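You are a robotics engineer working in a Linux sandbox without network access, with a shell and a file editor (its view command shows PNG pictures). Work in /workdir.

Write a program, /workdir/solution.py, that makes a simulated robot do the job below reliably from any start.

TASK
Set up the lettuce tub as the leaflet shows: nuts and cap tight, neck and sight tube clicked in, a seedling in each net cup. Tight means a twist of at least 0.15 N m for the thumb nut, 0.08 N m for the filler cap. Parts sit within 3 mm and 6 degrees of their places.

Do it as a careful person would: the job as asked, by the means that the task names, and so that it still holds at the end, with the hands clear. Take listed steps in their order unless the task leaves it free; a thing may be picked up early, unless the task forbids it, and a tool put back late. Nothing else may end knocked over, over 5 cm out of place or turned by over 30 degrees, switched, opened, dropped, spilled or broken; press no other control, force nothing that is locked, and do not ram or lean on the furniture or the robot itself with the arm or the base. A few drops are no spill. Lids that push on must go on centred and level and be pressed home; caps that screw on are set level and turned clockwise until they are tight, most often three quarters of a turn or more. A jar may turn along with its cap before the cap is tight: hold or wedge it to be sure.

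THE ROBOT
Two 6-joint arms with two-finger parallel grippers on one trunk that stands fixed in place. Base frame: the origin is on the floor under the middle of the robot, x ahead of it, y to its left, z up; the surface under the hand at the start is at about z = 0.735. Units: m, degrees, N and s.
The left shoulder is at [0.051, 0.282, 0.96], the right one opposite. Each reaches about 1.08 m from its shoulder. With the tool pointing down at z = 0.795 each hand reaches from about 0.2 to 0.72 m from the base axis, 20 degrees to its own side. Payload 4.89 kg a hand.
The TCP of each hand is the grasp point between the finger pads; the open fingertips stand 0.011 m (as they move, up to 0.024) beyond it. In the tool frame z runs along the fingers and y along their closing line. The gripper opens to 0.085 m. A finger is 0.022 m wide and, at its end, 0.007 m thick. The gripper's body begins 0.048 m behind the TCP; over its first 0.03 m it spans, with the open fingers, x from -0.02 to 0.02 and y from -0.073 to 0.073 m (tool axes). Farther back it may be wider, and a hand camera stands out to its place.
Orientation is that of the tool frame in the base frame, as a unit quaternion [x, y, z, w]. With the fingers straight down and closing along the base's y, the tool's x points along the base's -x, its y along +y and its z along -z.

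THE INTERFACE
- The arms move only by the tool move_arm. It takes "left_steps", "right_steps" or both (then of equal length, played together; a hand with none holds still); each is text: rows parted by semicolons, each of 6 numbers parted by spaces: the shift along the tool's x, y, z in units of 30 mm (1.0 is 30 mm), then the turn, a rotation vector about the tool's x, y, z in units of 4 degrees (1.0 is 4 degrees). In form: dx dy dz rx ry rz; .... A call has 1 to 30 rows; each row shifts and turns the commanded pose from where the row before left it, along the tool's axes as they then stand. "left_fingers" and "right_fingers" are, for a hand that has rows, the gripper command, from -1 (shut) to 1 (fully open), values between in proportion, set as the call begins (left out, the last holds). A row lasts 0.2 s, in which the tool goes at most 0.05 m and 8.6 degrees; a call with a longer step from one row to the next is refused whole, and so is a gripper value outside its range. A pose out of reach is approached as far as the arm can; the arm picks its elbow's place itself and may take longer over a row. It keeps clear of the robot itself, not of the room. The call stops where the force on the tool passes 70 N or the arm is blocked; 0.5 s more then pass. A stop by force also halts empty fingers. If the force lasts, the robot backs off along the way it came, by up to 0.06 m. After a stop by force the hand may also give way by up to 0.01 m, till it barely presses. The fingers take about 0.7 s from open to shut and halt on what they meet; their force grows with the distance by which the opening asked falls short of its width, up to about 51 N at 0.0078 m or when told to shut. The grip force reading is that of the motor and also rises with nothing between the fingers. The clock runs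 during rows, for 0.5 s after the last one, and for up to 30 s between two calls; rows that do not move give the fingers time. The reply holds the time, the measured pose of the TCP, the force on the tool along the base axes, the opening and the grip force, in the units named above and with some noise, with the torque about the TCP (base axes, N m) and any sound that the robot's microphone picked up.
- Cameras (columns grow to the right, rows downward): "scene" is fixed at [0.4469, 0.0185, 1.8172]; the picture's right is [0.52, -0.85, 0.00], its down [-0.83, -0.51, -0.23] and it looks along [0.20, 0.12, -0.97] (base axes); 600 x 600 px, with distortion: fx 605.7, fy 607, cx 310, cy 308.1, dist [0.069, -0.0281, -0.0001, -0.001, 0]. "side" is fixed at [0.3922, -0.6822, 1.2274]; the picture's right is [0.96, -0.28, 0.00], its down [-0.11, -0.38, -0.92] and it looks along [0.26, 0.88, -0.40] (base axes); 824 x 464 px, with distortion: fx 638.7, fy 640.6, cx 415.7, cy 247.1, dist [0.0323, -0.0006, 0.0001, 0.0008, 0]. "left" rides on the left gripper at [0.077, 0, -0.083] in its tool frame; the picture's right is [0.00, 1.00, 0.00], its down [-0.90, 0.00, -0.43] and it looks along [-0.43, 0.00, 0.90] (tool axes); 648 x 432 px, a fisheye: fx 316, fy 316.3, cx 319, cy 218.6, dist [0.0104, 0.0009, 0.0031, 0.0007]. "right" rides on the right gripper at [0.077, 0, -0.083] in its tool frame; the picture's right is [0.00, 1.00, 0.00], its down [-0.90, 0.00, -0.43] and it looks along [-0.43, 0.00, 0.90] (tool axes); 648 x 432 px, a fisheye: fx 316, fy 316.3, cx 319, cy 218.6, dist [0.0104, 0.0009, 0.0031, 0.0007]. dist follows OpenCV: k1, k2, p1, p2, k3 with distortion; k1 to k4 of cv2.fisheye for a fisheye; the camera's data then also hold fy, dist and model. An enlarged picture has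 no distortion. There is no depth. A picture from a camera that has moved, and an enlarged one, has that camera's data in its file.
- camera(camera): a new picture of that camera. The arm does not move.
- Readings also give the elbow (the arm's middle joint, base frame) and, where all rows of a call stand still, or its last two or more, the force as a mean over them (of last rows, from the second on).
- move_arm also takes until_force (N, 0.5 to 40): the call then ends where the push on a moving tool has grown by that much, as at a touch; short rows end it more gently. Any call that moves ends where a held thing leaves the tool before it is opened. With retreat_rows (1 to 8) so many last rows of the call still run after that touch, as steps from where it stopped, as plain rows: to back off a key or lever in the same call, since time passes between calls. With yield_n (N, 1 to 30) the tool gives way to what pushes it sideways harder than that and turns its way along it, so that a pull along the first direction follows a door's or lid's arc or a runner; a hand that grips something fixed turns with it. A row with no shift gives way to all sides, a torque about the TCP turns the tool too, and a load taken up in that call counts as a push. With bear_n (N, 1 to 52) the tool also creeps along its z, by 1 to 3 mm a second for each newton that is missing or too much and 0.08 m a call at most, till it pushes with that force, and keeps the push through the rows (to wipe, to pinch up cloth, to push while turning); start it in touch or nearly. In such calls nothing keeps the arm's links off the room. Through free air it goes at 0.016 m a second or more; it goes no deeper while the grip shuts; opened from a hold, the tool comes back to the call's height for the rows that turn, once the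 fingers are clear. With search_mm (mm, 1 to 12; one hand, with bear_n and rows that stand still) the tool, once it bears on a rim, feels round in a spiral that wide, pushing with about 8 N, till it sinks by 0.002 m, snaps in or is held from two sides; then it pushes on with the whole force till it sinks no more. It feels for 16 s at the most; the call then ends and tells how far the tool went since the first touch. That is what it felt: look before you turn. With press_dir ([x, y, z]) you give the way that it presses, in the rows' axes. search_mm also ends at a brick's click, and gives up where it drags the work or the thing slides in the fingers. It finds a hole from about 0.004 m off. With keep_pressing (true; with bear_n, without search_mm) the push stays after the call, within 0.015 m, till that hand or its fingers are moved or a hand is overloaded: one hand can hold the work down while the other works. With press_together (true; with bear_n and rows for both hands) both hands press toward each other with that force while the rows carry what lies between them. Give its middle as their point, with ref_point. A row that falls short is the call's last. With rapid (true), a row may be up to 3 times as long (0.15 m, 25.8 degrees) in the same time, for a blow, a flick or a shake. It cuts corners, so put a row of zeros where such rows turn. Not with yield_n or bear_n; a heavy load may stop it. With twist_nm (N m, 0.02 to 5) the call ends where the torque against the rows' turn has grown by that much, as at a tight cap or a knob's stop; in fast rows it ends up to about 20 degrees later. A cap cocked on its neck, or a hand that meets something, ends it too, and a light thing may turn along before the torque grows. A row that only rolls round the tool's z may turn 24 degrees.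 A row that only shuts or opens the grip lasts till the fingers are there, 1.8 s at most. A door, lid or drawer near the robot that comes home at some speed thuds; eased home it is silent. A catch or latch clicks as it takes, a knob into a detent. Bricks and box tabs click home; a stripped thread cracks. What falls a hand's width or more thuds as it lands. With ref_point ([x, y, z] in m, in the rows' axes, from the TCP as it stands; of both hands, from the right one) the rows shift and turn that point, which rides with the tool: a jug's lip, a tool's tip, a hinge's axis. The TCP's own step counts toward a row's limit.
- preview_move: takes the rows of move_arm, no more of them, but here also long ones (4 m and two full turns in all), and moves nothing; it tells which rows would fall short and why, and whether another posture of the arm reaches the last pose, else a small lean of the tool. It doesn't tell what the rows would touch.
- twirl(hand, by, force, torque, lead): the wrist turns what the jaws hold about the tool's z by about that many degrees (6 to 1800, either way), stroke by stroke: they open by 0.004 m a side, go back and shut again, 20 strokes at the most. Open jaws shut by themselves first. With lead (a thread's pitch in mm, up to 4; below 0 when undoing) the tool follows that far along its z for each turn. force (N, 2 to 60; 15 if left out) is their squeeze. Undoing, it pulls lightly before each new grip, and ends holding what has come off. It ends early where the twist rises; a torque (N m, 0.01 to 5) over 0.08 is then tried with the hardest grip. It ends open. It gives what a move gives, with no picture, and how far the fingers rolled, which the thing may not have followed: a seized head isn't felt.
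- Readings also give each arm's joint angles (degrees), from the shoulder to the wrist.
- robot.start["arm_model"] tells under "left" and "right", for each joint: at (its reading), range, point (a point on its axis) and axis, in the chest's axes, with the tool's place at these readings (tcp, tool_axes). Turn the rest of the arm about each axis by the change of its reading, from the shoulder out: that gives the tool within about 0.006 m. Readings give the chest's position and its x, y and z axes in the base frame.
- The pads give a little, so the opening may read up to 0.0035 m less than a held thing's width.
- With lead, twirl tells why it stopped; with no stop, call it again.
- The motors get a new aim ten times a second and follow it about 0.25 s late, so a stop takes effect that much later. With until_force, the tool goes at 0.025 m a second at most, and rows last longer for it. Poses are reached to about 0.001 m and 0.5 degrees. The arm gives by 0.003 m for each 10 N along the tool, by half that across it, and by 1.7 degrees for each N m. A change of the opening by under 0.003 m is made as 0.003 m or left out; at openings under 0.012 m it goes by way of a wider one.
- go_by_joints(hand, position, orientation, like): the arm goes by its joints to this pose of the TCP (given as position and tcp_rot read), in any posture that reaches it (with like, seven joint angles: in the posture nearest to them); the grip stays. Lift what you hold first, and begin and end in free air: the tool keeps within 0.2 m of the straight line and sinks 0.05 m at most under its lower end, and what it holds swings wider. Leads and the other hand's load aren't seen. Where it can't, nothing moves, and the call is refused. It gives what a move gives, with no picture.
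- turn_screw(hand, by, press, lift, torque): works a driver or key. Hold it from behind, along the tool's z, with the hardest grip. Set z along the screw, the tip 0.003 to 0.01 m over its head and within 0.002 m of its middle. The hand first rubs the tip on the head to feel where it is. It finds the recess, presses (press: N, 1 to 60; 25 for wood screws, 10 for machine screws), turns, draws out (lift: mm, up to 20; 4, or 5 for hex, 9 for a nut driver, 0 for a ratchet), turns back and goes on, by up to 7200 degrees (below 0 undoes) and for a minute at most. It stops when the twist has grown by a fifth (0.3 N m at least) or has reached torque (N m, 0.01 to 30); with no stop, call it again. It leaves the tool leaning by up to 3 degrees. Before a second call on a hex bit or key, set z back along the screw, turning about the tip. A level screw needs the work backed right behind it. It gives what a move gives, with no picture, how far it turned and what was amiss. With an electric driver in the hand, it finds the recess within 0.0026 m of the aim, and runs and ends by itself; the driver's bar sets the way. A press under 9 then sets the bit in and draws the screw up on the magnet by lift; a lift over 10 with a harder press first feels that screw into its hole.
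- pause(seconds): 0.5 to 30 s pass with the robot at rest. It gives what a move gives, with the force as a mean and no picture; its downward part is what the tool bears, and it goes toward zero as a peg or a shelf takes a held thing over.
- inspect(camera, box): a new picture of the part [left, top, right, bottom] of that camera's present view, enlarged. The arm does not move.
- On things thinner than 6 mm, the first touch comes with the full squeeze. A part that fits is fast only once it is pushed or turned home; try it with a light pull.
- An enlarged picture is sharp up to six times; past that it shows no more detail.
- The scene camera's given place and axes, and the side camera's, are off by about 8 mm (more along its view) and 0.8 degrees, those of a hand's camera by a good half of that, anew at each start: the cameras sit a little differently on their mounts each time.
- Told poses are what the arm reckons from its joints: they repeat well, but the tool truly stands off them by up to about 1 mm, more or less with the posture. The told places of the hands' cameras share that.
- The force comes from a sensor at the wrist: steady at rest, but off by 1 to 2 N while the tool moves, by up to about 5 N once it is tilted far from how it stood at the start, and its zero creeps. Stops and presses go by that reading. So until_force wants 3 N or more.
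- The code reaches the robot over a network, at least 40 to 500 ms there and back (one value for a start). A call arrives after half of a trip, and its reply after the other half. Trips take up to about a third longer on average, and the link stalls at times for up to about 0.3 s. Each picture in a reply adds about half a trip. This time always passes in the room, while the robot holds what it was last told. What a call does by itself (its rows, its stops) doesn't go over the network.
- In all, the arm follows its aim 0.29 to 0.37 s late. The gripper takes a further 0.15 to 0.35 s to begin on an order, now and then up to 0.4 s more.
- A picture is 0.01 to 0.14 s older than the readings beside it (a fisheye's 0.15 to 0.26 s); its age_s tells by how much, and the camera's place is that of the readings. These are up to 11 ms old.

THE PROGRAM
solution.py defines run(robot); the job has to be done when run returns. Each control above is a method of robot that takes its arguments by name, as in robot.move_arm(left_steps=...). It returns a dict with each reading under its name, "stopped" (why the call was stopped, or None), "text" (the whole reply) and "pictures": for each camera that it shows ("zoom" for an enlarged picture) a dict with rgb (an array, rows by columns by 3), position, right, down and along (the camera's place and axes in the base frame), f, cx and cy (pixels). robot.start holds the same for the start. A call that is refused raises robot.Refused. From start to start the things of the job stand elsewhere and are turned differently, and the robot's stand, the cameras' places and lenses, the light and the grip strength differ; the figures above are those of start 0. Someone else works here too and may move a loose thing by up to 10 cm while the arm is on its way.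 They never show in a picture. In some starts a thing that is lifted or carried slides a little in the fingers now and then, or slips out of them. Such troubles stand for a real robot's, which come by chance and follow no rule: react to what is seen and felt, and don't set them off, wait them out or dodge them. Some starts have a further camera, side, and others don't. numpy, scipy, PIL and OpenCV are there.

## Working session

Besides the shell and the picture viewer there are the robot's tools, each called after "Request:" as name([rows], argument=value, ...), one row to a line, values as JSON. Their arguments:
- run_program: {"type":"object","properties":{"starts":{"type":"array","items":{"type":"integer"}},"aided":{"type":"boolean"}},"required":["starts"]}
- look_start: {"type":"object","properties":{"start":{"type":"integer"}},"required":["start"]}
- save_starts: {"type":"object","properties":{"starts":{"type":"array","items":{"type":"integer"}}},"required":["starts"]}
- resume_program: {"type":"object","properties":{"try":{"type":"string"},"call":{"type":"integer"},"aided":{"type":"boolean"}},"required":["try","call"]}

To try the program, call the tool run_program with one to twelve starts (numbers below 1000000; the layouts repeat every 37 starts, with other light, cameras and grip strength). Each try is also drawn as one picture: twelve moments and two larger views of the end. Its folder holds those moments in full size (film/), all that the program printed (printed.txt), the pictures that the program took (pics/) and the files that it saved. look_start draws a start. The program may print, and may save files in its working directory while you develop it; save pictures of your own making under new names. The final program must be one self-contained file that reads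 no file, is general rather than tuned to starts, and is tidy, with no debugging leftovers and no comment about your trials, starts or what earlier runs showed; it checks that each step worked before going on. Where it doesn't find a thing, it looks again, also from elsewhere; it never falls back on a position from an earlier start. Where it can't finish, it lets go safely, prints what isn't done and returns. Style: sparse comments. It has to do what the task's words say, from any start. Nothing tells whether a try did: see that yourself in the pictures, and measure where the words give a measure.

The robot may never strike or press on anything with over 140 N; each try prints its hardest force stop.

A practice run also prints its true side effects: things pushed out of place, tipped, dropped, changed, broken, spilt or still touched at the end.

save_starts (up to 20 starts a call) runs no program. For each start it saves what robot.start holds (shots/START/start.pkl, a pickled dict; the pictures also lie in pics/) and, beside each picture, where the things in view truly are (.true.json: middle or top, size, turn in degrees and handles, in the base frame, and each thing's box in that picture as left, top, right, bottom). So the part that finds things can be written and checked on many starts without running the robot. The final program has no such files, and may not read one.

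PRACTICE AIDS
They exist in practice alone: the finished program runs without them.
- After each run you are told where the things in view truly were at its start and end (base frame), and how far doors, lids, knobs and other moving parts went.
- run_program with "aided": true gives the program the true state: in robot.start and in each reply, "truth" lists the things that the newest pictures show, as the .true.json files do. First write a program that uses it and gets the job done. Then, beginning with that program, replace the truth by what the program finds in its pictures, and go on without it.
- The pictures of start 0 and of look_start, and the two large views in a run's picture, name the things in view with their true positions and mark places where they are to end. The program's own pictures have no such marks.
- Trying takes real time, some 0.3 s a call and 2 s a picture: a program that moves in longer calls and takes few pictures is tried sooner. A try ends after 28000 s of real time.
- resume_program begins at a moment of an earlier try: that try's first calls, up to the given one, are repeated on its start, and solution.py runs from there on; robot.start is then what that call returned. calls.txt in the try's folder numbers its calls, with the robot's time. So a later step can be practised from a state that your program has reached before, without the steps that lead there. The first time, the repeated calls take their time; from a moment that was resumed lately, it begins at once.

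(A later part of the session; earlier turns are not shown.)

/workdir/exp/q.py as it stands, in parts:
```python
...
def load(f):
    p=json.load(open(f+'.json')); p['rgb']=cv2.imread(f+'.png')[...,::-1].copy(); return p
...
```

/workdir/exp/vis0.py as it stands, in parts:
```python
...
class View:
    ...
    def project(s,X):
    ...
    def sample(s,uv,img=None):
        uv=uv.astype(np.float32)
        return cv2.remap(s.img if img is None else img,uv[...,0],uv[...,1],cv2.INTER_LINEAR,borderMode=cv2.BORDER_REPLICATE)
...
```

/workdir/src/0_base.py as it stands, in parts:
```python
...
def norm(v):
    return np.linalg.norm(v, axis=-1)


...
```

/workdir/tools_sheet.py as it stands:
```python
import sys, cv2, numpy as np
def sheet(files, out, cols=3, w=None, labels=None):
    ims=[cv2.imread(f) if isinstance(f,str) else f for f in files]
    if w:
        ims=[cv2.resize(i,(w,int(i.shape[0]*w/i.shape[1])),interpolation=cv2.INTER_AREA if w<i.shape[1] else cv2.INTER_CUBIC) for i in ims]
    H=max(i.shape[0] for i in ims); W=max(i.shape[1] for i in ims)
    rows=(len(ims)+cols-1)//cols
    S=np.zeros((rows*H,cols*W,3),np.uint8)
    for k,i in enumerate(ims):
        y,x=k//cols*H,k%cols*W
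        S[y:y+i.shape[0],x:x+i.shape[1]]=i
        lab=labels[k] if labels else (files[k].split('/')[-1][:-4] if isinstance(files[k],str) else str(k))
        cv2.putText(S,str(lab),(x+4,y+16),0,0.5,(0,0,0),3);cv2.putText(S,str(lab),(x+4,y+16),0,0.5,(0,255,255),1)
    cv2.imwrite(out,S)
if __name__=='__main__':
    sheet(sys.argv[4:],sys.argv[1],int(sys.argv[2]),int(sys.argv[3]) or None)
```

Request:
run_program(starts=[0,1,2,3,4,5,6,7,8,9,10,11], aided=true)

```text
start 0: the program ran to its end; ended at 62 s after 43 calls; force stops 0; side effects: none; picture: runs/011_start0/film.png
truly, at the start (base frame, m): level float middle [0.58, 0.02, 0.792], turned -90.0 degrees; holed tub lid middle [0.705, 0.51, 0.77], turned 0.0 degrees; net cup middle [0.66, 0.015, 0.767], turned -90.0 degrees; lettuce seedling middle [0.83, 0.404, 0.786], turned -90.0 degrees; net cup middle [0.661, -0.118, 0.767], turned 124.0 degrees; lettuce seedling middle [0.831, 0.334, 0.786], turned -23.0 degrees; net cup middle [0.555, -0.108, 0.767], turned -1.0 degrees; lettuce seedling middle [0.831, 0.266, 0.786], turned 44.0 degrees; net cup middle [0.731, 0.027, 0.767], turned 25.0 degrees; lettuce seedling middle [0.791, 0.19, 0.786], turned 175.0 degrees; net cup middle [0.745, -0.07, 0.767], turned -90.0 degrees; lettuce seedling middle [0.829, 0.125, 0.786], turned 178.0 degrees; net cup middle [0.745, -0.155, 0.767], turned -90.0 degrees; lettuce seedling middle [0.813, 0.017, 0.786], turned 58.0 degrees; thumb nut middle [0.58, -0.04, 0.751], turned -90.0 degrees; thumb nut middle [0.531, -0.007, 0.744], turned 165.0 degrees
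truly, at the end (base frame, m): level float middle [0.58, 0.02, 0.792], turned -90.0 degrees; holed tub lid middle [0.705, 0.51, 0.77], turned 0.0 degrees; net cup middle [0.66, 0.015, 0.767], turned -90.0 degrees; lettuce seedling middle [0.83, 0.404, 0.786], turned -90.0 degrees; net cup middle [0.661, -0.118, 0.767], turned 124.0 degrees; lettuce seedling middle [0.831, 0.334, 0.786], turned -23.0 degrees; net cup middle [0.555, -0.108, 0.767], turned -1.0 degrees; lettuce seedling middle [0.831, 0.266, 0.786], turned 44.0 degrees; net cup middle [0.731, 0.027, 0.767], turned 25.0 degrees; lettuce seedling middle [0.791, 0.19, 0.786], turned 175.0 degrees; net cup middle [0.745, -0.07, 0.767], turned -90.0 degrees; lettuce seedling middle [0.829, 0.125, 0.786], turned 178.0 degrees; net cup middle [0.745, -0.155, 0.767], turned -90.0 degrees; lettuce seedling middle [0.813, 0.017, 0.786], turned 58.0 degrees; thumb nut middle [0.58, -0.04, 0.751], turned -90.0 degrees; thumb nut middle [0.531, -0.007, 0.744], turned 165.0 degrees

start 1: the program ran to its end; ended at 66 s after 43 calls; force stops 0; side effects: none; picture: runs/011_start1/film.png
truly, at the start (base frame, m): level float middle [0.545, -0.2, 0.783], turned -170.0 degrees; holed tub lid middle [0.805, 0.41, 0.77], turned 0.0 degrees; net cup middle [0.76, -0.085, 0.767], turned -90.0 degrees; lettuce seedling middle [0.93, 0.304, 0.786], turned -90.0 degrees; net cup middle [0.482, -0.095, 0.758], turned 122.0 degrees; lettuce seedling middle [0.931, 0.235, 0.786], turned -23.0 degrees; net cup middle [0.731, -0.19, 0.767], turned 74.0 degrees; lettuce seedling middle [0.931, 0.166, 0.786], turned 44.0 degrees; net cup middle [0.85, -0.062, 0.767], turned -19.0 degrees; lettuce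 seedling middle [0.93, 0.096, 0.786], turned 111.0 degrees; net cup middle [0.845, -0.17, 0.767], turned -90.0 degrees; lettuce seedling middle [0.929, 0.025, 0.786], turned 178.0 degrees; net cup middle [0.929, -0.101, 0.767], turned 2.0 degrees; lettuce seedling middle [0.876, 0.095, 0.786], turned 89.0 degrees; thumb nut middle [0.691, -0.281, 0.751], turned -70.0 degrees; thumb nut middle [0.642, -0.27, 0.751], turned -4.0 degrees
truly, at the end (base frame, m): level float middle [0.545, -0.2, 0.783], turned -170.0 degrees; holed tub lid middle [0.805, 0.41, 0.77], turned 0.0 degrees; net cup middle [0.76, -0.085, 0.767], turned -90.0 degrees; lettuce seedling middle [0.93, 0.304, 0.786], turned -90.0 degrees; net cup middle [0.482, -0.095, 0.758], turned 122.0 degrees; lettuce seedling middle [0.931, 0.235, 0.786], turned -23.0 degrees; net cup middle [0.731, -0.19, 0.767], turned 74.0 degrees; lettuce seedling middle [0.931, 0.166, 0.786], turned 44.0 degrees; net cup middle [0.85, -0.062, 0.767], turned -19.0 degrees; lettuce seedling middle [0.93, 0.096, 0.786], turned 111.0 degrees; net cup middle [0.845, -0.17, 0.767], turned -90.0 degrees; lettuce seedling middle [0.929, 0.025, 0.786], turned 178.0 degrees; net cup middle [0.929, -0.101, 0.767], turned 2.0 degrees; lettuce seedling middle [0.876, 0.095, 0.786], turned 89.0 degrees; thumb nut middle [0.691, -0.281, 0.751], turned -70.0 degrees; thumb nut middle [0.642, -0.27, 0.751], turned -4.0 degrees

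start 2: the program ran to its end; ended at 67 s after 43 calls; force stops 0; side effects: none; picture: runs/011_start2/film.png
truly, at the start (base frame, m): level float middle [0.448, -0.235, 0.783], turned 2.0 degrees; holed tub lid middle [0.705, 0.41, 0.77], turned 0.0 degrees; net cup middle [0.639, -0.085, 0.767], turned 99.0 degrees; lettuce seedling middle [0.83, 0.304, 0.786], turned -90.0 degrees; net cup middle [0.495, -0.089, 0.758], turned -99.0 degrees; lettuce seedling middle [0.831, 0.234, 0.786], turned -23.0 degrees; net cup middle [0.668, -0.214, 0.767], turned -15.0 degrees; lettuce seedling middle [0.831, 0.166, 0.786], turned 44.0 degrees; net cup middle [0.745, -0.085, 0.767], turned -90.0 degrees; lettuce seedling middle [0.83, 0.096, 0.786], turned 111.0 degrees; net cup middle [0.911, -0.152, 0.756], turned -104.0 degrees; lettuce seedling middle [0.829, 0.025, 0.786], turned 178.0 degrees; net cup middle [0.745, -0.255, 0.767], turned -90.0 degrees; lettuce seedling middle [0.829, -0.046, 0.786], turned -115.0 degrees; thumb nut middle [0.433, -0.096, 0.742], turned -9.0 degrees; thumb nut middle [0.593, -0.228, 0.751], turned 134.0 degrees
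truly, at the end (base frame, m): level float middle [0.448, -0.235, 0.783], turned 2.0 degrees; holed tub lid middle [0.705, 0.41, 0.77], turned 0.0 degrees; net cup middle [0.639, -0.085, 0.767], turned 99.0 degrees; lettuce seedling middle [0.83, 0.304, 0.786], turned -90.0 degrees; net cup middle [0.495, -0.089, 0.758], turned -99.0 degrees; lettuce seedling middle [0.831, 0.234, 0.786], turned -23.0 degrees; net cup middle [0.668, -0.214, 0.767], turned -15.0 degrees; lettuce seedling middle [0.831, 0.166, 0.786], turned 44.0 degrees; net cup middle [0.745, -0.085, 0.767], turned -90.0 degrees; lettuce seedling middle [0.83, 0.096, 0.786], turned 111.0 degrees; net cup middle [0.911, -0.152, 0.756], turned -104.0 degrees; lettuce seedling middle [0.829, 0.025, 0.786], turned 178.0 degrees; net cup middle [0.745, -0.255, 0.767], turned -90.0 degrees; lettuce seedling middle [0.829, -0.046, 0.786], turned -115.0 degrees; thumb nut middle [0.433, -0.096, 0.742], turned -9.0 degrees; thumb nut middle [0.593, -0.228, 0.751], turned 134.0 degrees

start 3: the program ran to its end; ended at 62 s after 43 calls; force stops 0; side effects: none; picture: runs/011_start3/film.png
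truly, at the start (base frame, m): level float middle [0.356, -0.01, 0.783], turned 4.0 degrees; holed tub lid middle [0.655, 0.51, 0.77], turned 0.0 degrees; net cup middle [0.592, -0.033, 0.767], turned 160.0 degrees; lettuce seedling middle [0.78, 0.404, 0.786], turned -90.0 degrees; net cup middle [0.422, -0.013, 0.758], turned -166.0 degrees; lettuce seedling middle [0.781, 0.334, 0.786], turned -23.0 degrees; net cup middle [0.651, -0.157, 0.767], turned 45.0 degrees; lettuce seedling middle [0.781, 0.266, 0.786], turned 44.0 degrees; net cup middle [0.684, 0.026, 0.767], turned -72.0 degrees; lettuce seedling middle [0.78, 0.196, 0.786], turned 111.0 degrees; net cup middle [0.723, -0.06, 0.767], turned 96.0 degrees; lettuce seedling middle [0.779, 0.125, 0.786], turned 178.0 degrees; net cup middle [0.739, -0.168, 0.767], turned -122.0 degrees; lettuce seedling middle [0.78, 0.054, 0.786], turned -115.0 degrees; thumb nut middle [0.555, -0.118, 0.751], turned 118.0 degrees; thumb nut middle [0.507, 0.011, 0.751], turned -109.0 degrees
truly, at the end (base frame, m): level float middle [0.356, -0.01, 0.783], turned 4.0 degrees; holed tub lid middle [0.655, 0.51, 0.77], turned 0.0 degrees; net cup middle [0.592, -0.033, 0.767], turned 160.0 degrees; lettuce seedling middle [0.78, 0.404, 0.786], turned -90.0 degrees; net cup middle [0.422, -0.013, 0.758], turned -166.0 degrees; lettuce seedling middle [0.781, 0.334, 0.786], turned -23.0 degrees; net cup middle [0.651, -0.157, 0.767], turned 45.0 degrees; lettuce seedling middle [0.781, 0.266, 0.786], turned 44.0 degrees; net cup middle [0.684, 0.026, 0.767], turned -72.0 degrees; lettuce seedling middle [0.78, 0.196, 0.786], turned 111.0 degrees; net cup middle [0.723, -0.06, 0.767], turned 96.0 degrees; lettuce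 seedling middle [0.779, 0.125, 0.786], turned 178.0 degrees; net cup middle [0.739, -0.168, 0.767], turned -122.0 degrees; lettuce seedling middle [0.78, 0.054, 0.786], turned -115.0 degrees; thumb nut middle [0.555, -0.118, 0.751], turned 118.0 degrees; thumb nut middle [0.507, 0.011, 0.751], turned -109.0 degrees

start 4: the program ran to its end; ended at 63 s after 43 calls; force stops 0; side effects: none; picture: runs/011_start4/film.png
truly, at the start (base frame, m): level float middle [0.425, -0.058, 0.783], turned 111.0 degrees; holed tub lid middle [0.655, 0.56, 0.77], turned 0.0 degrees; net cup middle [0.538, 0.003, 0.767], turned 5.0 degrees; lettuce seedling middle [0.78, 0.454, 0.786], turned -90.0 degrees; net cup middle [0.623, -0.044, 0.767], turned -82.0 degrees; lettuce seedling middle [0.781, 0.384, 0.786], turned -23.0 degrees; net cup middle [0.441, 0.009, 0.758], turned 12.0 degrees; lettuce seedling middle [0.781, 0.316, 0.786], turned 44.0 degrees; net cup middle [0.695, 0.065, 0.767], turned -90.0 degrees; lettuce seedling middle [0.78, 0.246, 0.786], turned 111.0 degrees; net cup middle [0.695, -0.02, 0.767], turned -90.0 degrees; lettuce seedling middle [0.779, 0.175, 0.786], turned 178.0 degrees; net cup middle [0.695, -0.105, 0.767], turned -90.0 degrees; lettuce seedling middle [0.78, 0.104, 0.786], turned -115.0 degrees; thumb nut middle [0.354, 0.008, 0.742], turned 56.0 degrees; thumb nut middle [0.481, -0.145, 0.744], turned 19.0 degrees
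truly, at the end (base frame, m): level float middle [0.425, -0.058, 0.783], turned 111.0 degrees; holed tub lid middle [0.655, 0.56, 0.77], turned 0.0 degrees; net cup middle [0.538, 0.003, 0.767], turned 5.0 degrees; lettuce seedling middle [0.78, 0.454, 0.786], turned -90.0 degrees; net cup middle [0.623, -0.044, 0.767], turned -82.0 degrees; lettuce seedling middle [0.781, 0.384, 0.786], turned -23.0 degrees; net cup middle [0.441, 0.009, 0.758], turned 12.0 degrees; lettuce seedling middle [0.781, 0.316, 0.786], turned 44.0 degrees; net cup middle [0.695, 0.065, 0.767], turned -90.0 degrees; lettuce seedling middle [0.78, 0.246, 0.786], turned 111.0 degrees; net cup middle [0.695, -0.02, 0.767], turned -90.0 degrees; lettuce seedling middle [0.779, 0.175, 0.786], turned 178.0 degrees; net cup middle [0.695, -0.105, 0.767], turned -90.0 degrees; lettuce seedling middle [0.78, 0.104, 0.786], turned -115.0 degrees; thumb nut middle [0.354, 0.008, 0.742], turned 56.0 degrees; thumb nut middle [0.481, -0.145, 0.744], turned 19.0 degrees

start 5: the program ran to its end; ended at 63 s after 43 calls; force stops 0; side effects: none; picture: runs/011_start5/film.png
truly, at the start (base frame, m): level float middle [0.68, -0.13, 0.792], turned -90.0 degrees; holed tub lid middle [0.805, 0.36, 0.77], turned 0.0 degrees; net cup middle [0.569, -0.265, 0.758], turned -96.0 degrees; lettuce seedling middle [0.93, 0.254, 0.786], turned -90.0 degrees; net cup middle [0.76, -0.195, 0.767], turned -22.0 degrees; lettuce seedling middle [0.931, 0.185, 0.786], turned -23.0 degrees; net cup middle [0.731, -0.299, 0.767], turned 62.0 degrees; lettuce seedling middle [0.931, 0.116, 0.786], turned 44.0 degrees; net cup middle [0.845, -0.135, 0.767], turned -90.0 degrees; lettuce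 seedling middle [0.93, 0.046, 0.786], turned 111.0 degrees; net cup middle [0.845, -0.22, 0.767], turned -90.0 degrees; lettuce seedling middle [0.929, -0.025, 0.786], turned 178.0 degrees; net cup middle [0.958, -0.187, 0.767], turned -1.0 degrees; lettuce seedling middle [0.783, -0.128, 0.786], turned -177.0 degrees; thumb nut middle [0.647, -0.184, 0.751], turned -88.0 degrees; thumb nut middle [0.486, -0.243, 0.742], turned -64.0 degrees
truly, at the end (base frame, m): level float middle [0.68, -0.13, 0.792], turned -90.0 degrees; holed tub lid middle [0.805, 0.36, 0.77], turned 0.0 degrees; net cup middle [0.569, -0.265, 0.758], turned -96.0 degrees; lettuce seedling middle [0.93, 0.254, 0.786], turned -90.0 degrees; net cup middle [0.76, -0.195, 0.767], turned -22.0 degrees; lettuce seedling middle [0.931, 0.185, 0.786], turned -23.0 degrees; net cup middle [0.731, -0.299, 0.767], turned 62.0 degrees; lettuce seedling middle [0.931, 0.116, 0.786], turned 44.0 degrees; net cup middle [0.845, -0.135, 0.767], turned -90.0 degrees; lettuce seedling middle [0.93, 0.046, 0.786], turned 111.0 degrees; net cup middle [0.845, -0.22, 0.767], turned -90.0 degrees; lettuce seedling middle [0.929, -0.025, 0.786], turned 178.0 degrees; net cup middle [0.958, -0.187, 0.767], turned -1.0 degrees; lettuce seedling middle [0.783, -0.128, 0.786], turned -177.0 degrees; thumb nut middle [0.647, -0.184, 0.751], turned -88.0 degrees; thumb nut middle [0.486, -0.243, 0.742], turned -64.0 degrees

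start 6: the program ran to its end; ended at 58 s after 43 calls; force stops 0; side effects: none; picture: runs/011_start6/film.png
truly, at the start (base frame, m): level float middle [0.574, -0.177, 0.749], turned -90.0 degrees; holed tub lid middle [0.805, 0.46, 0.77], turned 0.0 degrees; net cup middle [0.735, -0.041, 0.767], turned 86.0 degrees; lettuce seedling middle [0.93, 0.354, 0.786], turned -90.0 degrees; net cup middle [0.76, -0.12, 0.767], turned -90.0 degrees; lettuce seedling middle [0.931, 0.284, 0.786], turned -23.0 degrees; net cup middle [0.76, -0.205, 0.767], turned -90.0 degrees; lettuce seedling middle [0.931, 0.216, 0.786], turned 44.0 degrees; net cup middle [0.845, -0.035, 0.767], turned -90.0 degrees; lettuce seedling middle [0.93, 0.146, 0.786], turned 111.0 degrees; net cup middle [0.845, -0.12, 0.767], turned -90.0 degrees; lettuce seedling middle [0.929, 0.075, 0.786], turned 178.0 degrees; net cup middle [0.845, -0.205, 0.767], turned -90.0 degrees; lettuce seedling middle [0.929, 0.004, 0.786], turned -115.0 degrees; thumb nut middle [0.504, -0.163, 0.742], turned -32.0 degrees; thumb nut middle [0.684, -0.236, 0.751], turned -68.0 degrees
truly, at the end (base frame, m): level float middle [0.574, -0.177, 0.749], turned -90.0 degrees; holed tub lid middle [0.805, 0.46, 0.77], turned 0.0 degrees; net cup middle [0.735, -0.041, 0.767], turned 86.0 degrees; lettuce seedling middle [0.93, 0.354, 0.786], turned -90.0 degrees; net cup middle [0.76, -0.12, 0.767], turned -90.0 degrees; lettuce seedling middle [0.931, 0.284, 0.786], turned -23.0 degrees; net cup middle [0.76, -0.205, 0.767], turned -90.0 degrees; lettuce seedling middle [0.931, 0.216, 0.786], turned 44.0 degrees; net cup middle [0.845, -0.035, 0.767], turned -90.0 degrees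; lettuce seedling middle [0.93, 0.146, 0.786], turned 111.0 degrees; net cup middle [0.845, -0.12, 0.767], turned -90.0 degrees; lettuce seedling middle [0.929, 0.075, 0.786], turned 178.0 degrees; net cup middle [0.845, -0.205, 0.767], turned -90.0 degrees; lettuce seedling middle [0.929, 0.004, 0.786], turned -115.0 degrees; thumb nut middle [0.504, -0.163, 0.742], turned -32.0 degrees; thumb nut middle [0.684, -0.236, 0.751], turned -68.0 degrees

start 7: the program ran to its end; ended at 54 s after 43 calls; force stops 0; side effects: none; picture: runs/011_start7/film.png
truly, at the start (base frame, m): level float middle [0.548, 0.032, 0.783], turned -173.0 degrees; holed tub lid middle [0.755, 0.56, 0.77], turned 0.0 degrees; net cup middle [0.718, 0.05, 0.767], turned 33.0 degrees; lettuce seedling middle [0.88, 0.454, 0.786], turned -90.0 degrees; net cup middle [0.47, -0.012, 0.758], turned 124.0 degrees; lettuce seedling middle [0.881, 0.384, 0.786], turned -23.0 degrees; net cup middle [0.71, -0.105, 0.767], turned -90.0 degrees; lettuce seedling middle [0.881, 0.316, 0.786], turned 44.0 degrees; net cup middle [0.795, 0.065, 0.767], turned -90.0 degrees; lettuce seedling middle [0.88, 0.246, 0.786], turned 111.0 degrees; net cup middle [0.795, -0.02, 0.767], turned -90.0 degrees; lettuce seedling middle [0.879, 0.175, 0.786], turned 178.0 degrees; net cup middle [0.782, -0.117, 0.767], turned 11.0 degrees; lettuce seedling middle [0.88, 0.104, 0.786], turned -115.0 degrees; thumb nut middle [0.457, -0.082, 0.742], turned 24.0 degrees; thumb nut middle [0.705, -0.03, 0.751], turned 158.0 degrees
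truly, at the end (base frame, m): level float middle [0.548, 0.032, 0.783], turned -173.0 degrees; holed tub lid middle [0.755, 0.56, 0.77], turned 0.0 degrees; net cup middle [0.718, 0.05, 0.767], turned 33.0 degrees; lettuce seedling middle [0.88, 0.454, 0.786], turned -90.0 degrees; net cup middle [0.47, -0.012, 0.758], turned 124.0 degrees; lettuce seedling middle [0.881, 0.384, 0.786], turned -23.0 degrees; net cup middle [0.71, -0.105, 0.767], turned -90.0 degrees; lettuce seedling middle [0.881, 0.316, 0.786], turned 44.0 degrees; net cup middle [0.795, 0.065, 0.767], turned -90.0 degrees; lettuce seedling middle [0.88, 0.246, 0.786], turned 111.0 degrees; net cup middle [0.795, -0.02, 0.767], turned -90.0 degrees; lettuce seedling middle [0.879, 0.175, 0.786], turned 178.0 degrees; net cup middle [0.782, -0.117, 0.767], turned 11.0 degrees; lettuce seedling middle [0.88, 0.104, 0.786], turned -115.0 degrees; thumb nut middle [0.457, -0.082, 0.742], turned 24.0 degrees; thumb nut middle [0.705, -0.03, 0.751], turned 158.0 degrees

start 8: the program ran to its end; ended at 78 s after 43 calls; force stops 0; side effects: none; picture: runs/011_start8/film.png
truly, at the start (base frame, m): level float middle [0.492, -0.066, 0.783], turned -13.0 degrees; holed tub lid middle [0.705, 0.46, 0.77], turned 0.0 degrees; net cup middle [0.593, -0.132, 0.767], turned 100.0 degrees; lettuce seedling middle [0.83, 0.354, 0.786], turned -90.0 degrees; net cup middle [0.66, -0.12, 0.767], turned -90.0 degrees; lettuce seedling middle [0.794, 0.281, 0.786], turned -31.0 degrees; net cup middle [0.582, -0.211, 0.767], turned -92.0 degrees; lettuce seedling middle [0.831, 0.216, 0.786], turned 44.0 degrees; net cup middle [0.745, -0.035, 0.767], turned -90.0 degrees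; lettuce seedling middle [0.83, 0.146, 0.786], turned 111.0 degrees; net cup middle [0.745, -0.12, 0.767], turned -90.0 degrees; lettuce seedling middle [0.829, 0.075, 0.786], turned 178.0 degrees; net cup middle [0.745, -0.205, 0.767], turned -90.0 degrees; lettuce seedling middle [0.812, -0.039, 0.786], turned 131.0 degrees; thumb nut middle [0.606, -0.074, 0.751], turned -164.0 degrees; thumb nut middle [0.666, -0.182, 0.751], turned -50.0 degrees
truly, at the end (base frame, m): level float middle [0.492, -0.066, 0.783], turned -13.0 degrees; holed tub lid middle [0.705, 0.46, 0.77], turned 0.0 degrees; net cup middle [0.593, -0.132, 0.767], turned 100.0 degrees; lettuce seedling middle [0.83, 0.354, 0.786], turned -90.0 degrees; net cup middle [0.66, -0.12, 0.767], turned -90.0 degrees; lettuce seedling middle [0.794, 0.281, 0.786], turned -31.0 degrees; net cup middle [0.582, -0.211, 0.767], turned -92.0 degrees; lettuce seedling middle [0.831, 0.216, 0.786], turned 44.0 degrees; net cup middle [0.745, -0.035, 0.767], turned -90.0 degrees; lettuce seedling middle [0.83, 0.146, 0.786], turned 111.0 degrees; net cup middle [0.745, -0.12, 0.767], turned -90.0 degrees; lettuce seedling middle [0.829, 0.075, 0.786], turned 178.0 degrees; net cup middle [0.745, -0.205, 0.767], turned -90.0 degrees; lettuce seedling middle [0.812, -0.039, 0.786], turned 131.0 degrees; thumb nut middle [0.606, -0.074, 0.751], turned -164.0 degrees; thumb nut middle [0.666, -0.182, 0.751], turned -50.0 degrees

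start 9: the program ran to its end; ended at 66 s after 43 calls; force stops 0; side effects: none; picture: runs/011_start9/film.png
truly, at the start (base frame, m): level float middle [0.68, 0.02, 0.792], turned -90.0 degrees; holed tub lid middle [0.805, 0.51, 0.77], turned 0.0 degrees; net cup middle [0.571, 0.002, 0.758], turned -92.0 degrees; lettuce seedling middle [0.93, 0.404, 0.786], turned -90.0 degrees; net cup middle [0.769, -0.026, 0.767], turned 113.0 degrees; lettuce seedling middle [0.931, 0.334, 0.786], turned -23.0 degrees; net cup middle [0.502, -0.157, 0.758], turned -84.0 degrees; lettuce seedling middle [0.931, 0.266, 0.786], turned 44.0 degrees; net cup middle [0.845, 0.015, 0.767], turned -90.0 degrees; lettuce seedling middle [0.93, 0.196, 0.786], turned 111.0 degrees; net cup middle [0.845, -0.07, 0.767], turned -90.0 degrees; lettuce seedling middle [0.929, 0.125, 0.786], turned 178.0 degrees; net cup middle [0.845, -0.155, 0.767], turned -90.0 degrees; lettuce seedling middle [0.93, 0.054, 0.786], turned -115.0 degrees; thumb nut middle [0.742, -0.116, 0.751], turned -91.0 degrees; thumb nut middle [0.648, -0.183, 0.751], turned 7.0 degrees
truly, at the end (base frame, m): level float middle [0.68, 0.02, 0.792], turned -90.0 degrees; holed tub lid middle [0.805, 0.51, 0.77], turned 0.0 degrees; net cup middle [0.571, 0.002, 0.758], turned -92.0 degrees; lettuce seedling middle [0.93, 0.404, 0.786], turned -90.0 degrees; net cup middle [0.769, -0.026, 0.767], turned 113.0 degrees; lettuce seedling middle [0.931, 0.334, 0.786], turned -23.0 degrees; net cup middle [0.502, -0.157, 0.758], turned -84.0 degrees; lettuce seedling middle [0.931, 0.266, 0.786], turned 44.0 degrees; net cup middle [0.845, 0.015, 0.767], turned -90.0 degrees; lettuce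 seedling middle [0.93, 0.196, 0.786], turned 111.0 degrees; net cup middle [0.845, -0.07, 0.767], turned -90.0 degrees; lettuce seedling middle [0.929, 0.125, 0.786], turned 178.0 degrees; net cup middle [0.845, -0.155, 0.767], turned -90.0 degrees; lettuce seedling middle [0.93, 0.054, 0.786], turned -115.0 degrees; thumb nut middle [0.742, -0.116, 0.751], turned -91.0 degrees; thumb nut middle [0.648, -0.183, 0.751], turned 7.0 degrees

start 10: the program ran to its end; ended at 56 s after 43 calls; force stops 0; side effects: none; picture: runs/011_start10/film.png
truly, at the start (base frame, m): level float middle [0.522, 0.001, 0.783], turned -91.0 degrees; holed tub lid middle [0.755, 0.51, 0.77], turned 0.0 degrees; net cup middle [0.535, -0.143, 0.758], turned -106.0 degrees; lettuce seedling middle [0.88, 0.404, 0.786], turned -90.0 degrees; net cup middle [0.709, -0.018, 0.767], turned -90.0 degrees; lettuce seedling middle [0.881, 0.334, 0.786], turned -23.0 degrees; net cup middle [0.73, -0.146, 0.767], turned 108.0 degrees; lettuce seedling middle [0.834, 0.276, 0.786], turned 2.0 degrees; net cup middle [0.785, 0.029, 0.767], turned -134.0 degrees; lettuce seedling middle [0.88, 0.196, 0.786], turned 111.0 degrees; net cup middle [0.795, -0.07, 0.767], turned -90.0 degrees; lettuce seedling middle [0.879, 0.125, 0.786], turned 178.0 degrees; net cup middle [0.806, -0.167, 0.767], turned -106.0 degrees; lettuce seedling middle [0.88, 0.054, 0.786], turned -115.0 degrees; thumb nut middle [0.578, -0.028, 0.746], turned 153.0 degrees; thumb nut middle [0.65, -0.17, 0.751], turned -125.0 degrees
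truly, at the end (base frame, m): level float middle [0.522, 0.001, 0.783], turned -91.0 degrees; holed tub lid middle [0.755, 0.51, 0.77], turned 0.0 degrees; net cup middle [0.535, -0.143, 0.758], turned -106.0 degrees; lettuce seedling middle [0.88, 0.404, 0.786], turned -90.0 degrees; net cup middle [0.709, -0.018, 0.767], turned -90.0 degrees; lettuce seedling middle [0.881, 0.334, 0.786], turned -23.0 degrees; net cup middle [0.73, -0.146, 0.767], turned 108.0 degrees; lettuce seedling middle [0.834, 0.276, 0.786], turned 2.0 degrees; net cup middle [0.785, 0.029, 0.767], turned -134.0 degrees; lettuce seedling middle [0.88, 0.196, 0.786], turned 111.0 degrees; net cup middle [0.795, -0.07, 0.767], turned -90.0 degrees; lettuce seedling middle [0.879, 0.125, 0.786], turned 178.0 degrees; net cup middle [0.806, -0.167, 0.767], turned -106.0 degrees; lettuce seedling middle [0.88, 0.054, 0.786], turned -115.0 degrees; thumb nut middle [0.578, -0.028, 0.746], turned 153.0 degrees; thumb nut middle [0.65, -0.17, 0.751], turned -125.0 degrees

start 11: the program ran to its end; ended at 74 s after 43 calls; force stops 0; side effects: none; picture: runs/011_start11/film.png
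truly, at the start (base frame, m): level float middle [0.63, -0.08, 0.792], turned -90.0 degrees; holed tub lid middle [0.755, 0.41, 0.77], turned 0.0 degrees; net cup middle [0.71, -0.085, 0.767], turned -90.0 degrees; lettuce seedling middle [0.88, 0.304, 0.786], turned -90.0 degrees; net cup middle [0.456, -0.276, 0.758], turned -90.0 degrees; lettuce seedling middle [0.881, 0.235, 0.786], turned -23.0 degrees; net cup middle [0.464, -0.175, 0.758], turned 106.0 degrees; lettuce seedling middle [0.833, 0.176, 0.786], turned -85.0 degrees; net cup middle [0.808, -0.067, 0.767], turned -97.0 degrees; lettuce seedling middle [0.88, 0.096, 0.786], turned 111.0 degrees; net cup middle [0.807, -0.179, 0.767], turned 5.0 degrees; lettuce seedling middle [0.879, 0.025, 0.786], turned 178.0 degrees; net cup middle [0.795, -0.255, 0.767], turned -90.0 degrees; lettuce seedling middle [0.879, -0.046, 0.786], turned -115.0 degrees; thumb nut middle [0.713, -0.201, 0.751], turned -47.0 degrees; thumb nut middle [0.692, -0.261, 0.751], turned -134.0 degrees
truly, at the end (base frame, m): level float middle [0.63, -0.08, 0.792], turned -90.0 degrees; holed tub lid middle [0.755, 0.41, 0.77], turned 0.0 degrees; net cup middle [0.71, -0.085, 0.767], turned -90.0 degrees; lettuce seedling middle [0.88, 0.304, 0.786], turned -90.0 degrees; net cup middle [0.456, -0.276, 0.758], turned -90.0 degrees; lettuce seedling middle [0.881, 0.235, 0.786], turned -23.0 degrees; net cup middle [0.464, -0.175, 0.758], turned 106.0 degrees; lettuce seedling middle [0.833, 0.176, 0.786], turned -85.0 degrees; net cup middle [0.808, -0.067, 0.767], turned -97.0 degrees; lettuce seedling middle [0.88, 0.096, 0.786], turned 111.0 degrees; net cup middle [0.807, -0.179, 0.767], turned 5.0 degrees;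 lettuce seedling middle [0.879, 0.025, 0.786], turned 178.0 degrees; net cup middle [0.795, -0.255, 0.767], turned -90.0 degrees; lettuce seedling middle [0.879, -0.046, 0.786], turned -115.0 degrees; thumb nut middle [0.713, -0.201, 0.751], turned -47.0 degrees; thumb nut middle [0.692, -0.261, 0.751], turned -134.0 degrees
```

```bash
cd /workdir; ls runs; cat runs/011_start0/log.txt; for i in 0 1 2 3 4 5 6 7 8 9 10 11; do grep wall runs/011_start$i/log.txt | tr '\n' ' '; echo; done
```

```text
002_start0
003_start0
004_start3
005_start0
006_start0
007_start0
008_start0
009_start0
010_start0
010_start1
010_start2
010_start3
011_start0
011_start1
011_start10
011_start11
011_start2
011_start3
011_start4
011_start5
011_start6
011_start7
011_start8
011_start9
wall 1798570687.2574959
right rows 8 dt 2.5 real 1.6 err [ 0.3  0.5 -0.5] [0.04 0.11 0.09] roll 0 0.2 None False
left rows 4 dt 1.6 real 1.2 err [-0.3 -0.5  0.1] [-0.01 -0.11 -0.12] roll 0 0.2 None False
pic first [ 60   0 555 319] 260.1 real 1.2
left rows 4 dt 1.9 real 1.3 err [ 0.4  0.9 -0.2] [0.   0.   0.11] roll 0 -0.2 None False
pic cal [137  53 483 272] 478.4 real 1.5
left rows 9 dt 3.0 real 1.9 err [ 0.2 -0.8  0. ] [ 0.1   0.06 -0.27] roll 110 -109.7 None False
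pic cal [145   0 462 323] 486.5 real 1.1
left rows 6 dt 2.3 real 1.6 err [-0.7  1.2  1.2] [ 0.28 -0.35  0.24] roll 40 -40.6 None False
pic cal [159   0 447 329] 493.0 real 1.6
left rows 11 dt 3.4 real 2.5 err [-0.4 -0.1 -0.2] [ 0.15 -0.27  0.01] roll -40 40.3 None False
pic cal [184   0 500 355] 441.8 real 1.3
left rows 6 dt 2.3 real 1.7 err [ 0.6 -0.6  0.1] [-0.02  0.16 -0.07] roll -110 110.1 None False
pic cal [197   0 474 319] 511.4 real 1.7
left rows 9 dt 3.1 real 2.2 err [ 0.1 -0.1  0.9] [-0.33 -0.16  0.02] roll 0 0.2 None False
pic tile [169   0 490 283] 479.9 real 1.0
left rows 7 dt 2.5 real 1.8 err [ 0.2  0.1 -0.6] [0.   0.   0.25] roll 0 -0.1 None False
pic tile [132   0 502 303] 401.1 real 1.5
left rows 7 dt 2.6 real 2.0 err [-155.2  -11.9    1.8] [-0.14  0.08 -7.82] roll 0 1.3 stopped in row 5 (left hand): the arm was blocked; the commanded pose is now the measured one False
pic tile [113  44 436 354] 500.1 real 1.7
left rows 5 dt 2.2 real 1.5 err [ 0.3  0.2 -0.3] [ 0.07  0.25 -0.22] roll 0 0.2 None False
pic tile [161   0 498 291] 451.8 real 1.6
left rows 5 dt 2.2 real 1.5 err [ 0.2 -0.7  0.4] [-0.11 -0.01 -0.05] roll 0 0.2 None False
pic tile [180   0 481 275] 519.1 real 2.1
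left rows 9 dt 2.9 real 2.2 err [-0.4  1.4 -1.9] [ 0.18 -0.42  0.53] roll 0 -0.8 None False
right rows 14 dt 3.7 real 2.7 err [-0.5  0.1 -0.1] [-0.2   0.1   0.13] roll 0 0.1 None False
pic cal [127   0 497 309] 400.7 real 1.8
right rows 9 dt 2.9 real 2.0 err [ 0.7 -0.1  0.4] [-0.21  0.04 -0.11] roll 110 109.9 None False
pic cal [184   0 472 322] 508.2 real 1.6
right rows 6 dt 2.4 real 1.7 err [-0.6 -0.2  0.2] [0.34 0.05 0.13] roll 40 40.1 None False
pic cal [113  42 459 337] 463.7 real 2.0
right rows 10 dt 3.1 real 2.2 err [ 0.4 -0.2  0.1] [ 0.09 -0.07  0.25] roll -40 -39.9 None False
pic cal [225   0 422 340] 507.9 real 1.3
right rows 7 dt 2.6 real 1.8 err [-0.2  0.4  0.1] [-0.09  0.06 -0.06] roll -110 -109.9 None False
pic cal [139   0 510 309] 399.5 real 1.9
right rows 10 dt 3.1 real 2.2 err [ 0.3 -0.1  0.3] [ 0.06 -0.16 -0.09] roll 0 0.0 None False
pic tile [154   0 504 285] 430.5 real 1.2
right rows 7 dt 2.6 real 1.8 err [-0.3  0.3 -0.9] [-0.    0.11 -0.11] roll 0 -0.1 None False
pic tile [179   0 474 271] 532.4 real 1.7
right rows 7 dt 2.5 real 1.8 err [0.  0.9 0.4] [ 0.12 -0.11  0.28] roll 0 0.5 None False
pic tile [179   0 480 274] 519.3 real 1.2
right rows 7 dt 2.6 real 1.8 err [-1.3 -0.2  0.2] [-0.22 -0.08 -0.21] roll 0 -0.2 None False
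pic tile [136   0 504 303] 404.0 real 2.2
right rows 12 dt 3.5 real 2.5 err [ 0.2 -0.2  0.9] [0.04 0.11 0.09] roll 0 0.1 None False
wall 1798570761.9141495
wall 1798570687.2574959 wall 1798570761.9141495 
wall 1798570705.2924001 wall 1798570783.6578941 
wall 1798570687.3180156 wall 1798570767.2375436 
wall 1798570708.1602108 wall 1798570782.470611 
wall 1798570705.2212892 wall 1798570782.455038 
wall 1798570686.9909391 wall 1798570764.4814527 
wall 1798570728.410835 wall 1798570796.9627717 
wall 1798570707.4012938 wall 1798570777.0074983 
wall 1798570728.9630926 wall 1798570807.9579115 
wall 1798570727.5582426 wall 1798570802.0592535 
wall 1798570686.9803612 wall 1798570756.764843 
wall 1798570729.5995646 wall 1798570806.969449 
```

```bash
cd /workdir && grep -H "blocked\|True" runs/011_start*/log.txt | cut -c1-170; python3 -c "
import pickle,cv2,numpy as np
from tools_sheet import sheet
L=pickle.load(open('runs/011_start0/log.pkl','rb'))
ims=[l['pic']['rgb'][...,::-1].copy() for l in L]
sheet(ims,'tmp/a.png',5,380,labels=[f'{i} '+l['tag']+str(l['p'].round(2)) for i,l in enumerate(L)])
"
```

```text
runs/011_start0/log.txt:left rows 7 dt 2.6 real 2.0 err [-155.2  -11.9    1.8] [-0.14  0.08 -7.82] roll 0 1.3 stopped in row 5 (left hand): the arm was blocked; the comma
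runs/011_start1/log.txt:left rows 7 dt 2.7 real 1.9 err [ 0.3 -6.6 -0.1] [0.3  0.2  0.83] roll 0 -0.3 stopped in row 7 (left hand): the arm was blocked (forearm on someth
runs/011_start1/log.txt:left rows 7 dt 1.7 real 1.2 err [-278.3   -7.7    1.7] [ 0.25 -0.07 -9.62] roll 0 -0.3 stopped in row 2 (left hand): the arm was blocked (forearm 
runs/011_start10/log.txt:left rows 7 dt 1.3 real 1.4 err [-199.7   -0.4    1.7] [-0.53  0.22 -9.34] roll 0 0.4 stopped in row 4 (left hand): the arm was blocked; the comm
runs/011_start11/log.txt:left rows 7 dt 2.1 real 1.3 err [-258.    -0.8    2.3] [ -0.4    0.27 -11.  ] roll 0 0.3 stopped in row 3 (left hand): the arm was blocked; the c
runs/011_start2/log.txt:left rows 7 dt 1.9 real 1.4 err [-225.7   -1.6    2. ] [ -0.5    0.13 -10.45] roll 0 0.3 stopped in row 3 (left hand): the arm was blocked (forear
runs/011_start2/log.txt:left rows 6 dt 2.5 real 1.8 err [-173.6  154.8    0.5] [ -0.38   0.31 -22.51] roll 0 0.9 stopped in row 2 (left hand): the arm was blocked; the co
runs/011_start3/log.txt:left rows 7 dt 2.3 real 1.8 err [-11.8  -1.2   0.8] [-0.35  0.38 -0.77] roll 0 0.4 stopped in row 7 (left hand): the arm was blocked; the commande
runs/011_start5/log.txt:left rows 7 dt 2.5 real 1.8 err [ -0.2 -20.4   1.6] [ 0.08 -0.33  2.1 ] roll 0 -0.1 stopped in row 7 (left hand): the arm was blocked (forearm on 
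runs/011_start5/log.txt:left rows 7 dt 1.5 real 1.2 err [-280.1  -21.     3.2] [-0.16 -0.49 -7.1 ] roll 0 0.0 stopped in row 2 (left hand): the arm was blocked (forearm o
runs/011_start6/log.txt:left rows 7 dt 2.2 real 1.7 err [-236.7   -9.6    3.5] [-0.27  0.18 -8.96] roll 0 0.6 stopped in row 3 (left hand): the arm was blocked (forearm o
runs/011_start7/log.txt:left rows 7 dt 2.0 real 1.7 err [-2.4 -3.6  3.2] [-0.33 -0.09 -0.09] roll 0 0.3 stopped in row 7 (left hand): the arm was blocked (forearm on some
runs/011_start8/log.txt:left rows 7 dt 3.1 real 1.9 err [-210.1  -10.4   -0.8] [ -0.28   0.17 -10.44] roll 0 1.0 stopped in row 4 (left hand): the arm was blocked; the co
runs/011_start9/log.txt:left rows 6 dt 1.9 real 1.3 err [-177.8    4.3    1.5] [-1.2   3.56 -7.68] roll 0 0.3 stopped in row 4 (left hand): the arm was blocked; the comma
```

View /workdir/tmp/a.png

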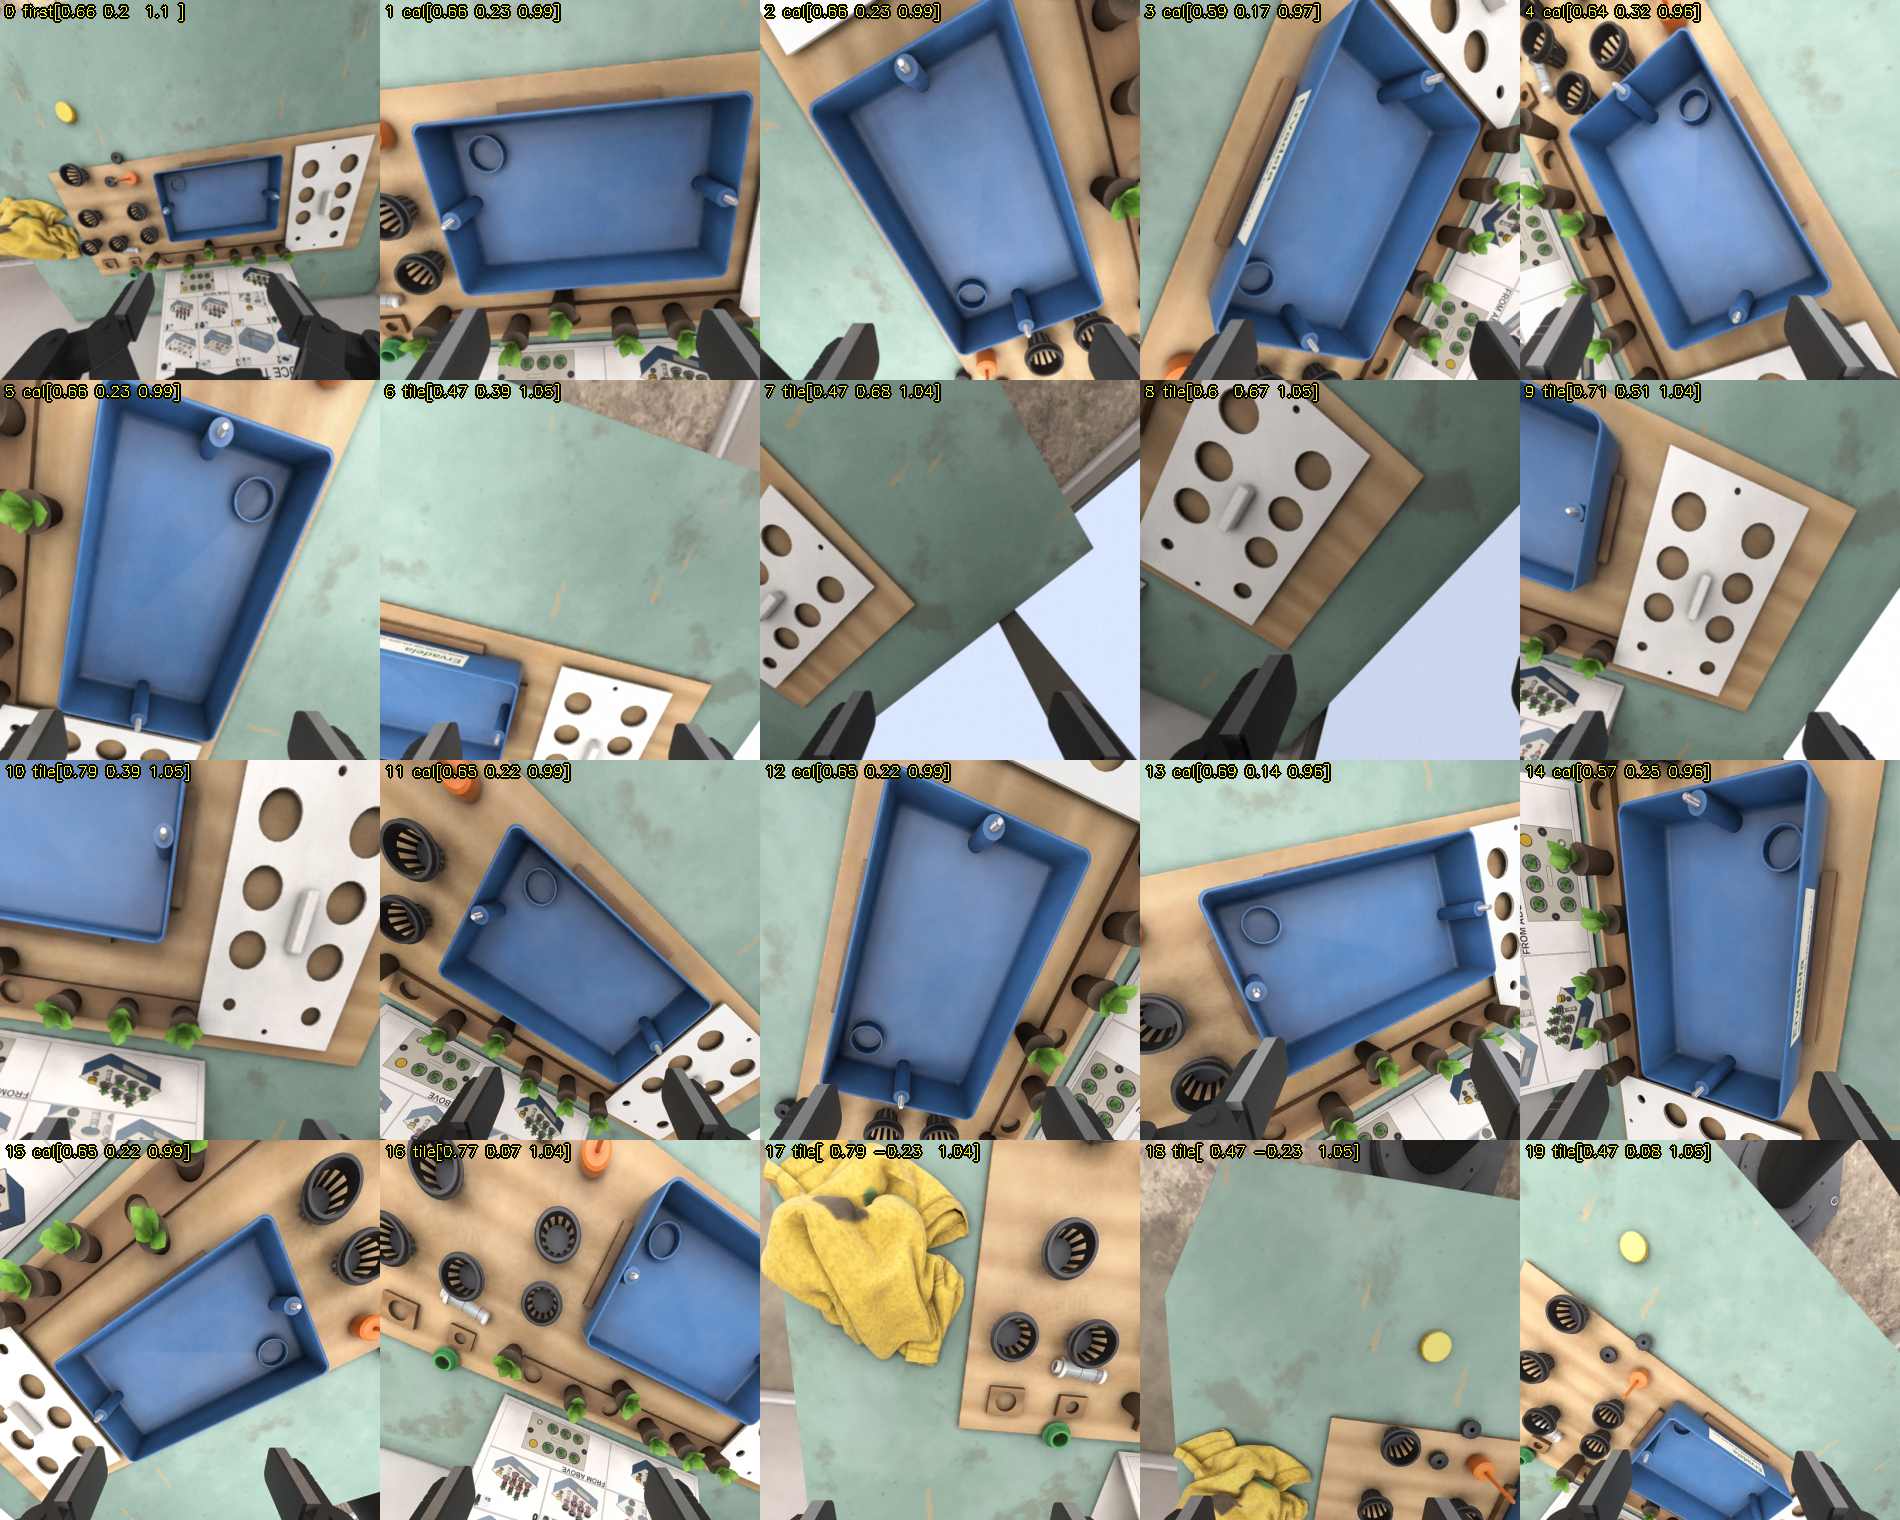

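```bash
cd /workdir && cat > dev/mosaic.py <<'EOF'
import sys; sys.path.insert(0,'exp')
from vis0 import *
import json
from tools_sheet import sheet
out=[]
for st in map(int,sys.argv[1:]):
    L=pickle.load(open(f'runs/011_start{st}/log.pkl','rb'))
    lid=[t for t in json.load(open(f'shots/{st}/pics/000_scene.true.json'))['things']+json.load(open(f'shots/{st}/pics/000_left.true.json'))['things'] if 'lid' in t['name']][0]['centre']
    c=np.array([lid[0]-.045,lid[1]-.28])
    res=0.0015; xs=c[0]+0.5-np.arange(640)*res; ys=c[1]+0.66-np.arange(960)*res
    X=np.stack(np.broadcast_arrays(xs[:,None],ys[None,:],0.735),-1); best=np.full(X.shape[:2],9.); im=np.zeros((*X.shape[:2],3),np.uint8)
    for l in L:
        if l['tag']=='cal': continue
        v=View(l['pic']); uv=v.project(X); ok=(uv.min(-1)>0)&(uv.max(-1)<647)&(((X-v.p)@v.R)[...,2]>0.05)
        d=np.linalg.norm(X-v.p,axis=-1)+(0.5 if l['tag']=='first' else 0); ok&=d<best; best[ok]=d[ok]; im[ok]=v.sample(uv)[ok]
    im=im[...,::-1].copy()
    for g in np.arange(-.7,.7,.1):
        u=int((0.66-g)/res); cv2.line(im,(u,0),(u,640),(255,0,255),1); cv2.putText(im,'%.1f'%g,(u+2,30),0,.4,(0,0,255))
        u=int((0.5-g)/res); cv2.line(im,(0,u),(960,u),(255,0,255),1); cv2.putText(im,'%.1f'%g,(2,u-2),0,.4,(0,0,255))
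    out.append(im)
sheet(out,'tmp/a.png',2,labels=sys.argv[1:])
EOF
PYTHONPATH=. python3 dev/mosaic.py 0 2 4 9
```

```text
Traceback (most recent call last):
  File "/workdir/dev/mosaic.py", line 2, in <module>
    from vis0 import *
  File "/workdir/exp/vis0.py", line 1, in <module>
    import numpy as np, cv2, pickle
ModuleNotFoundError: No module named 'cv2'
```

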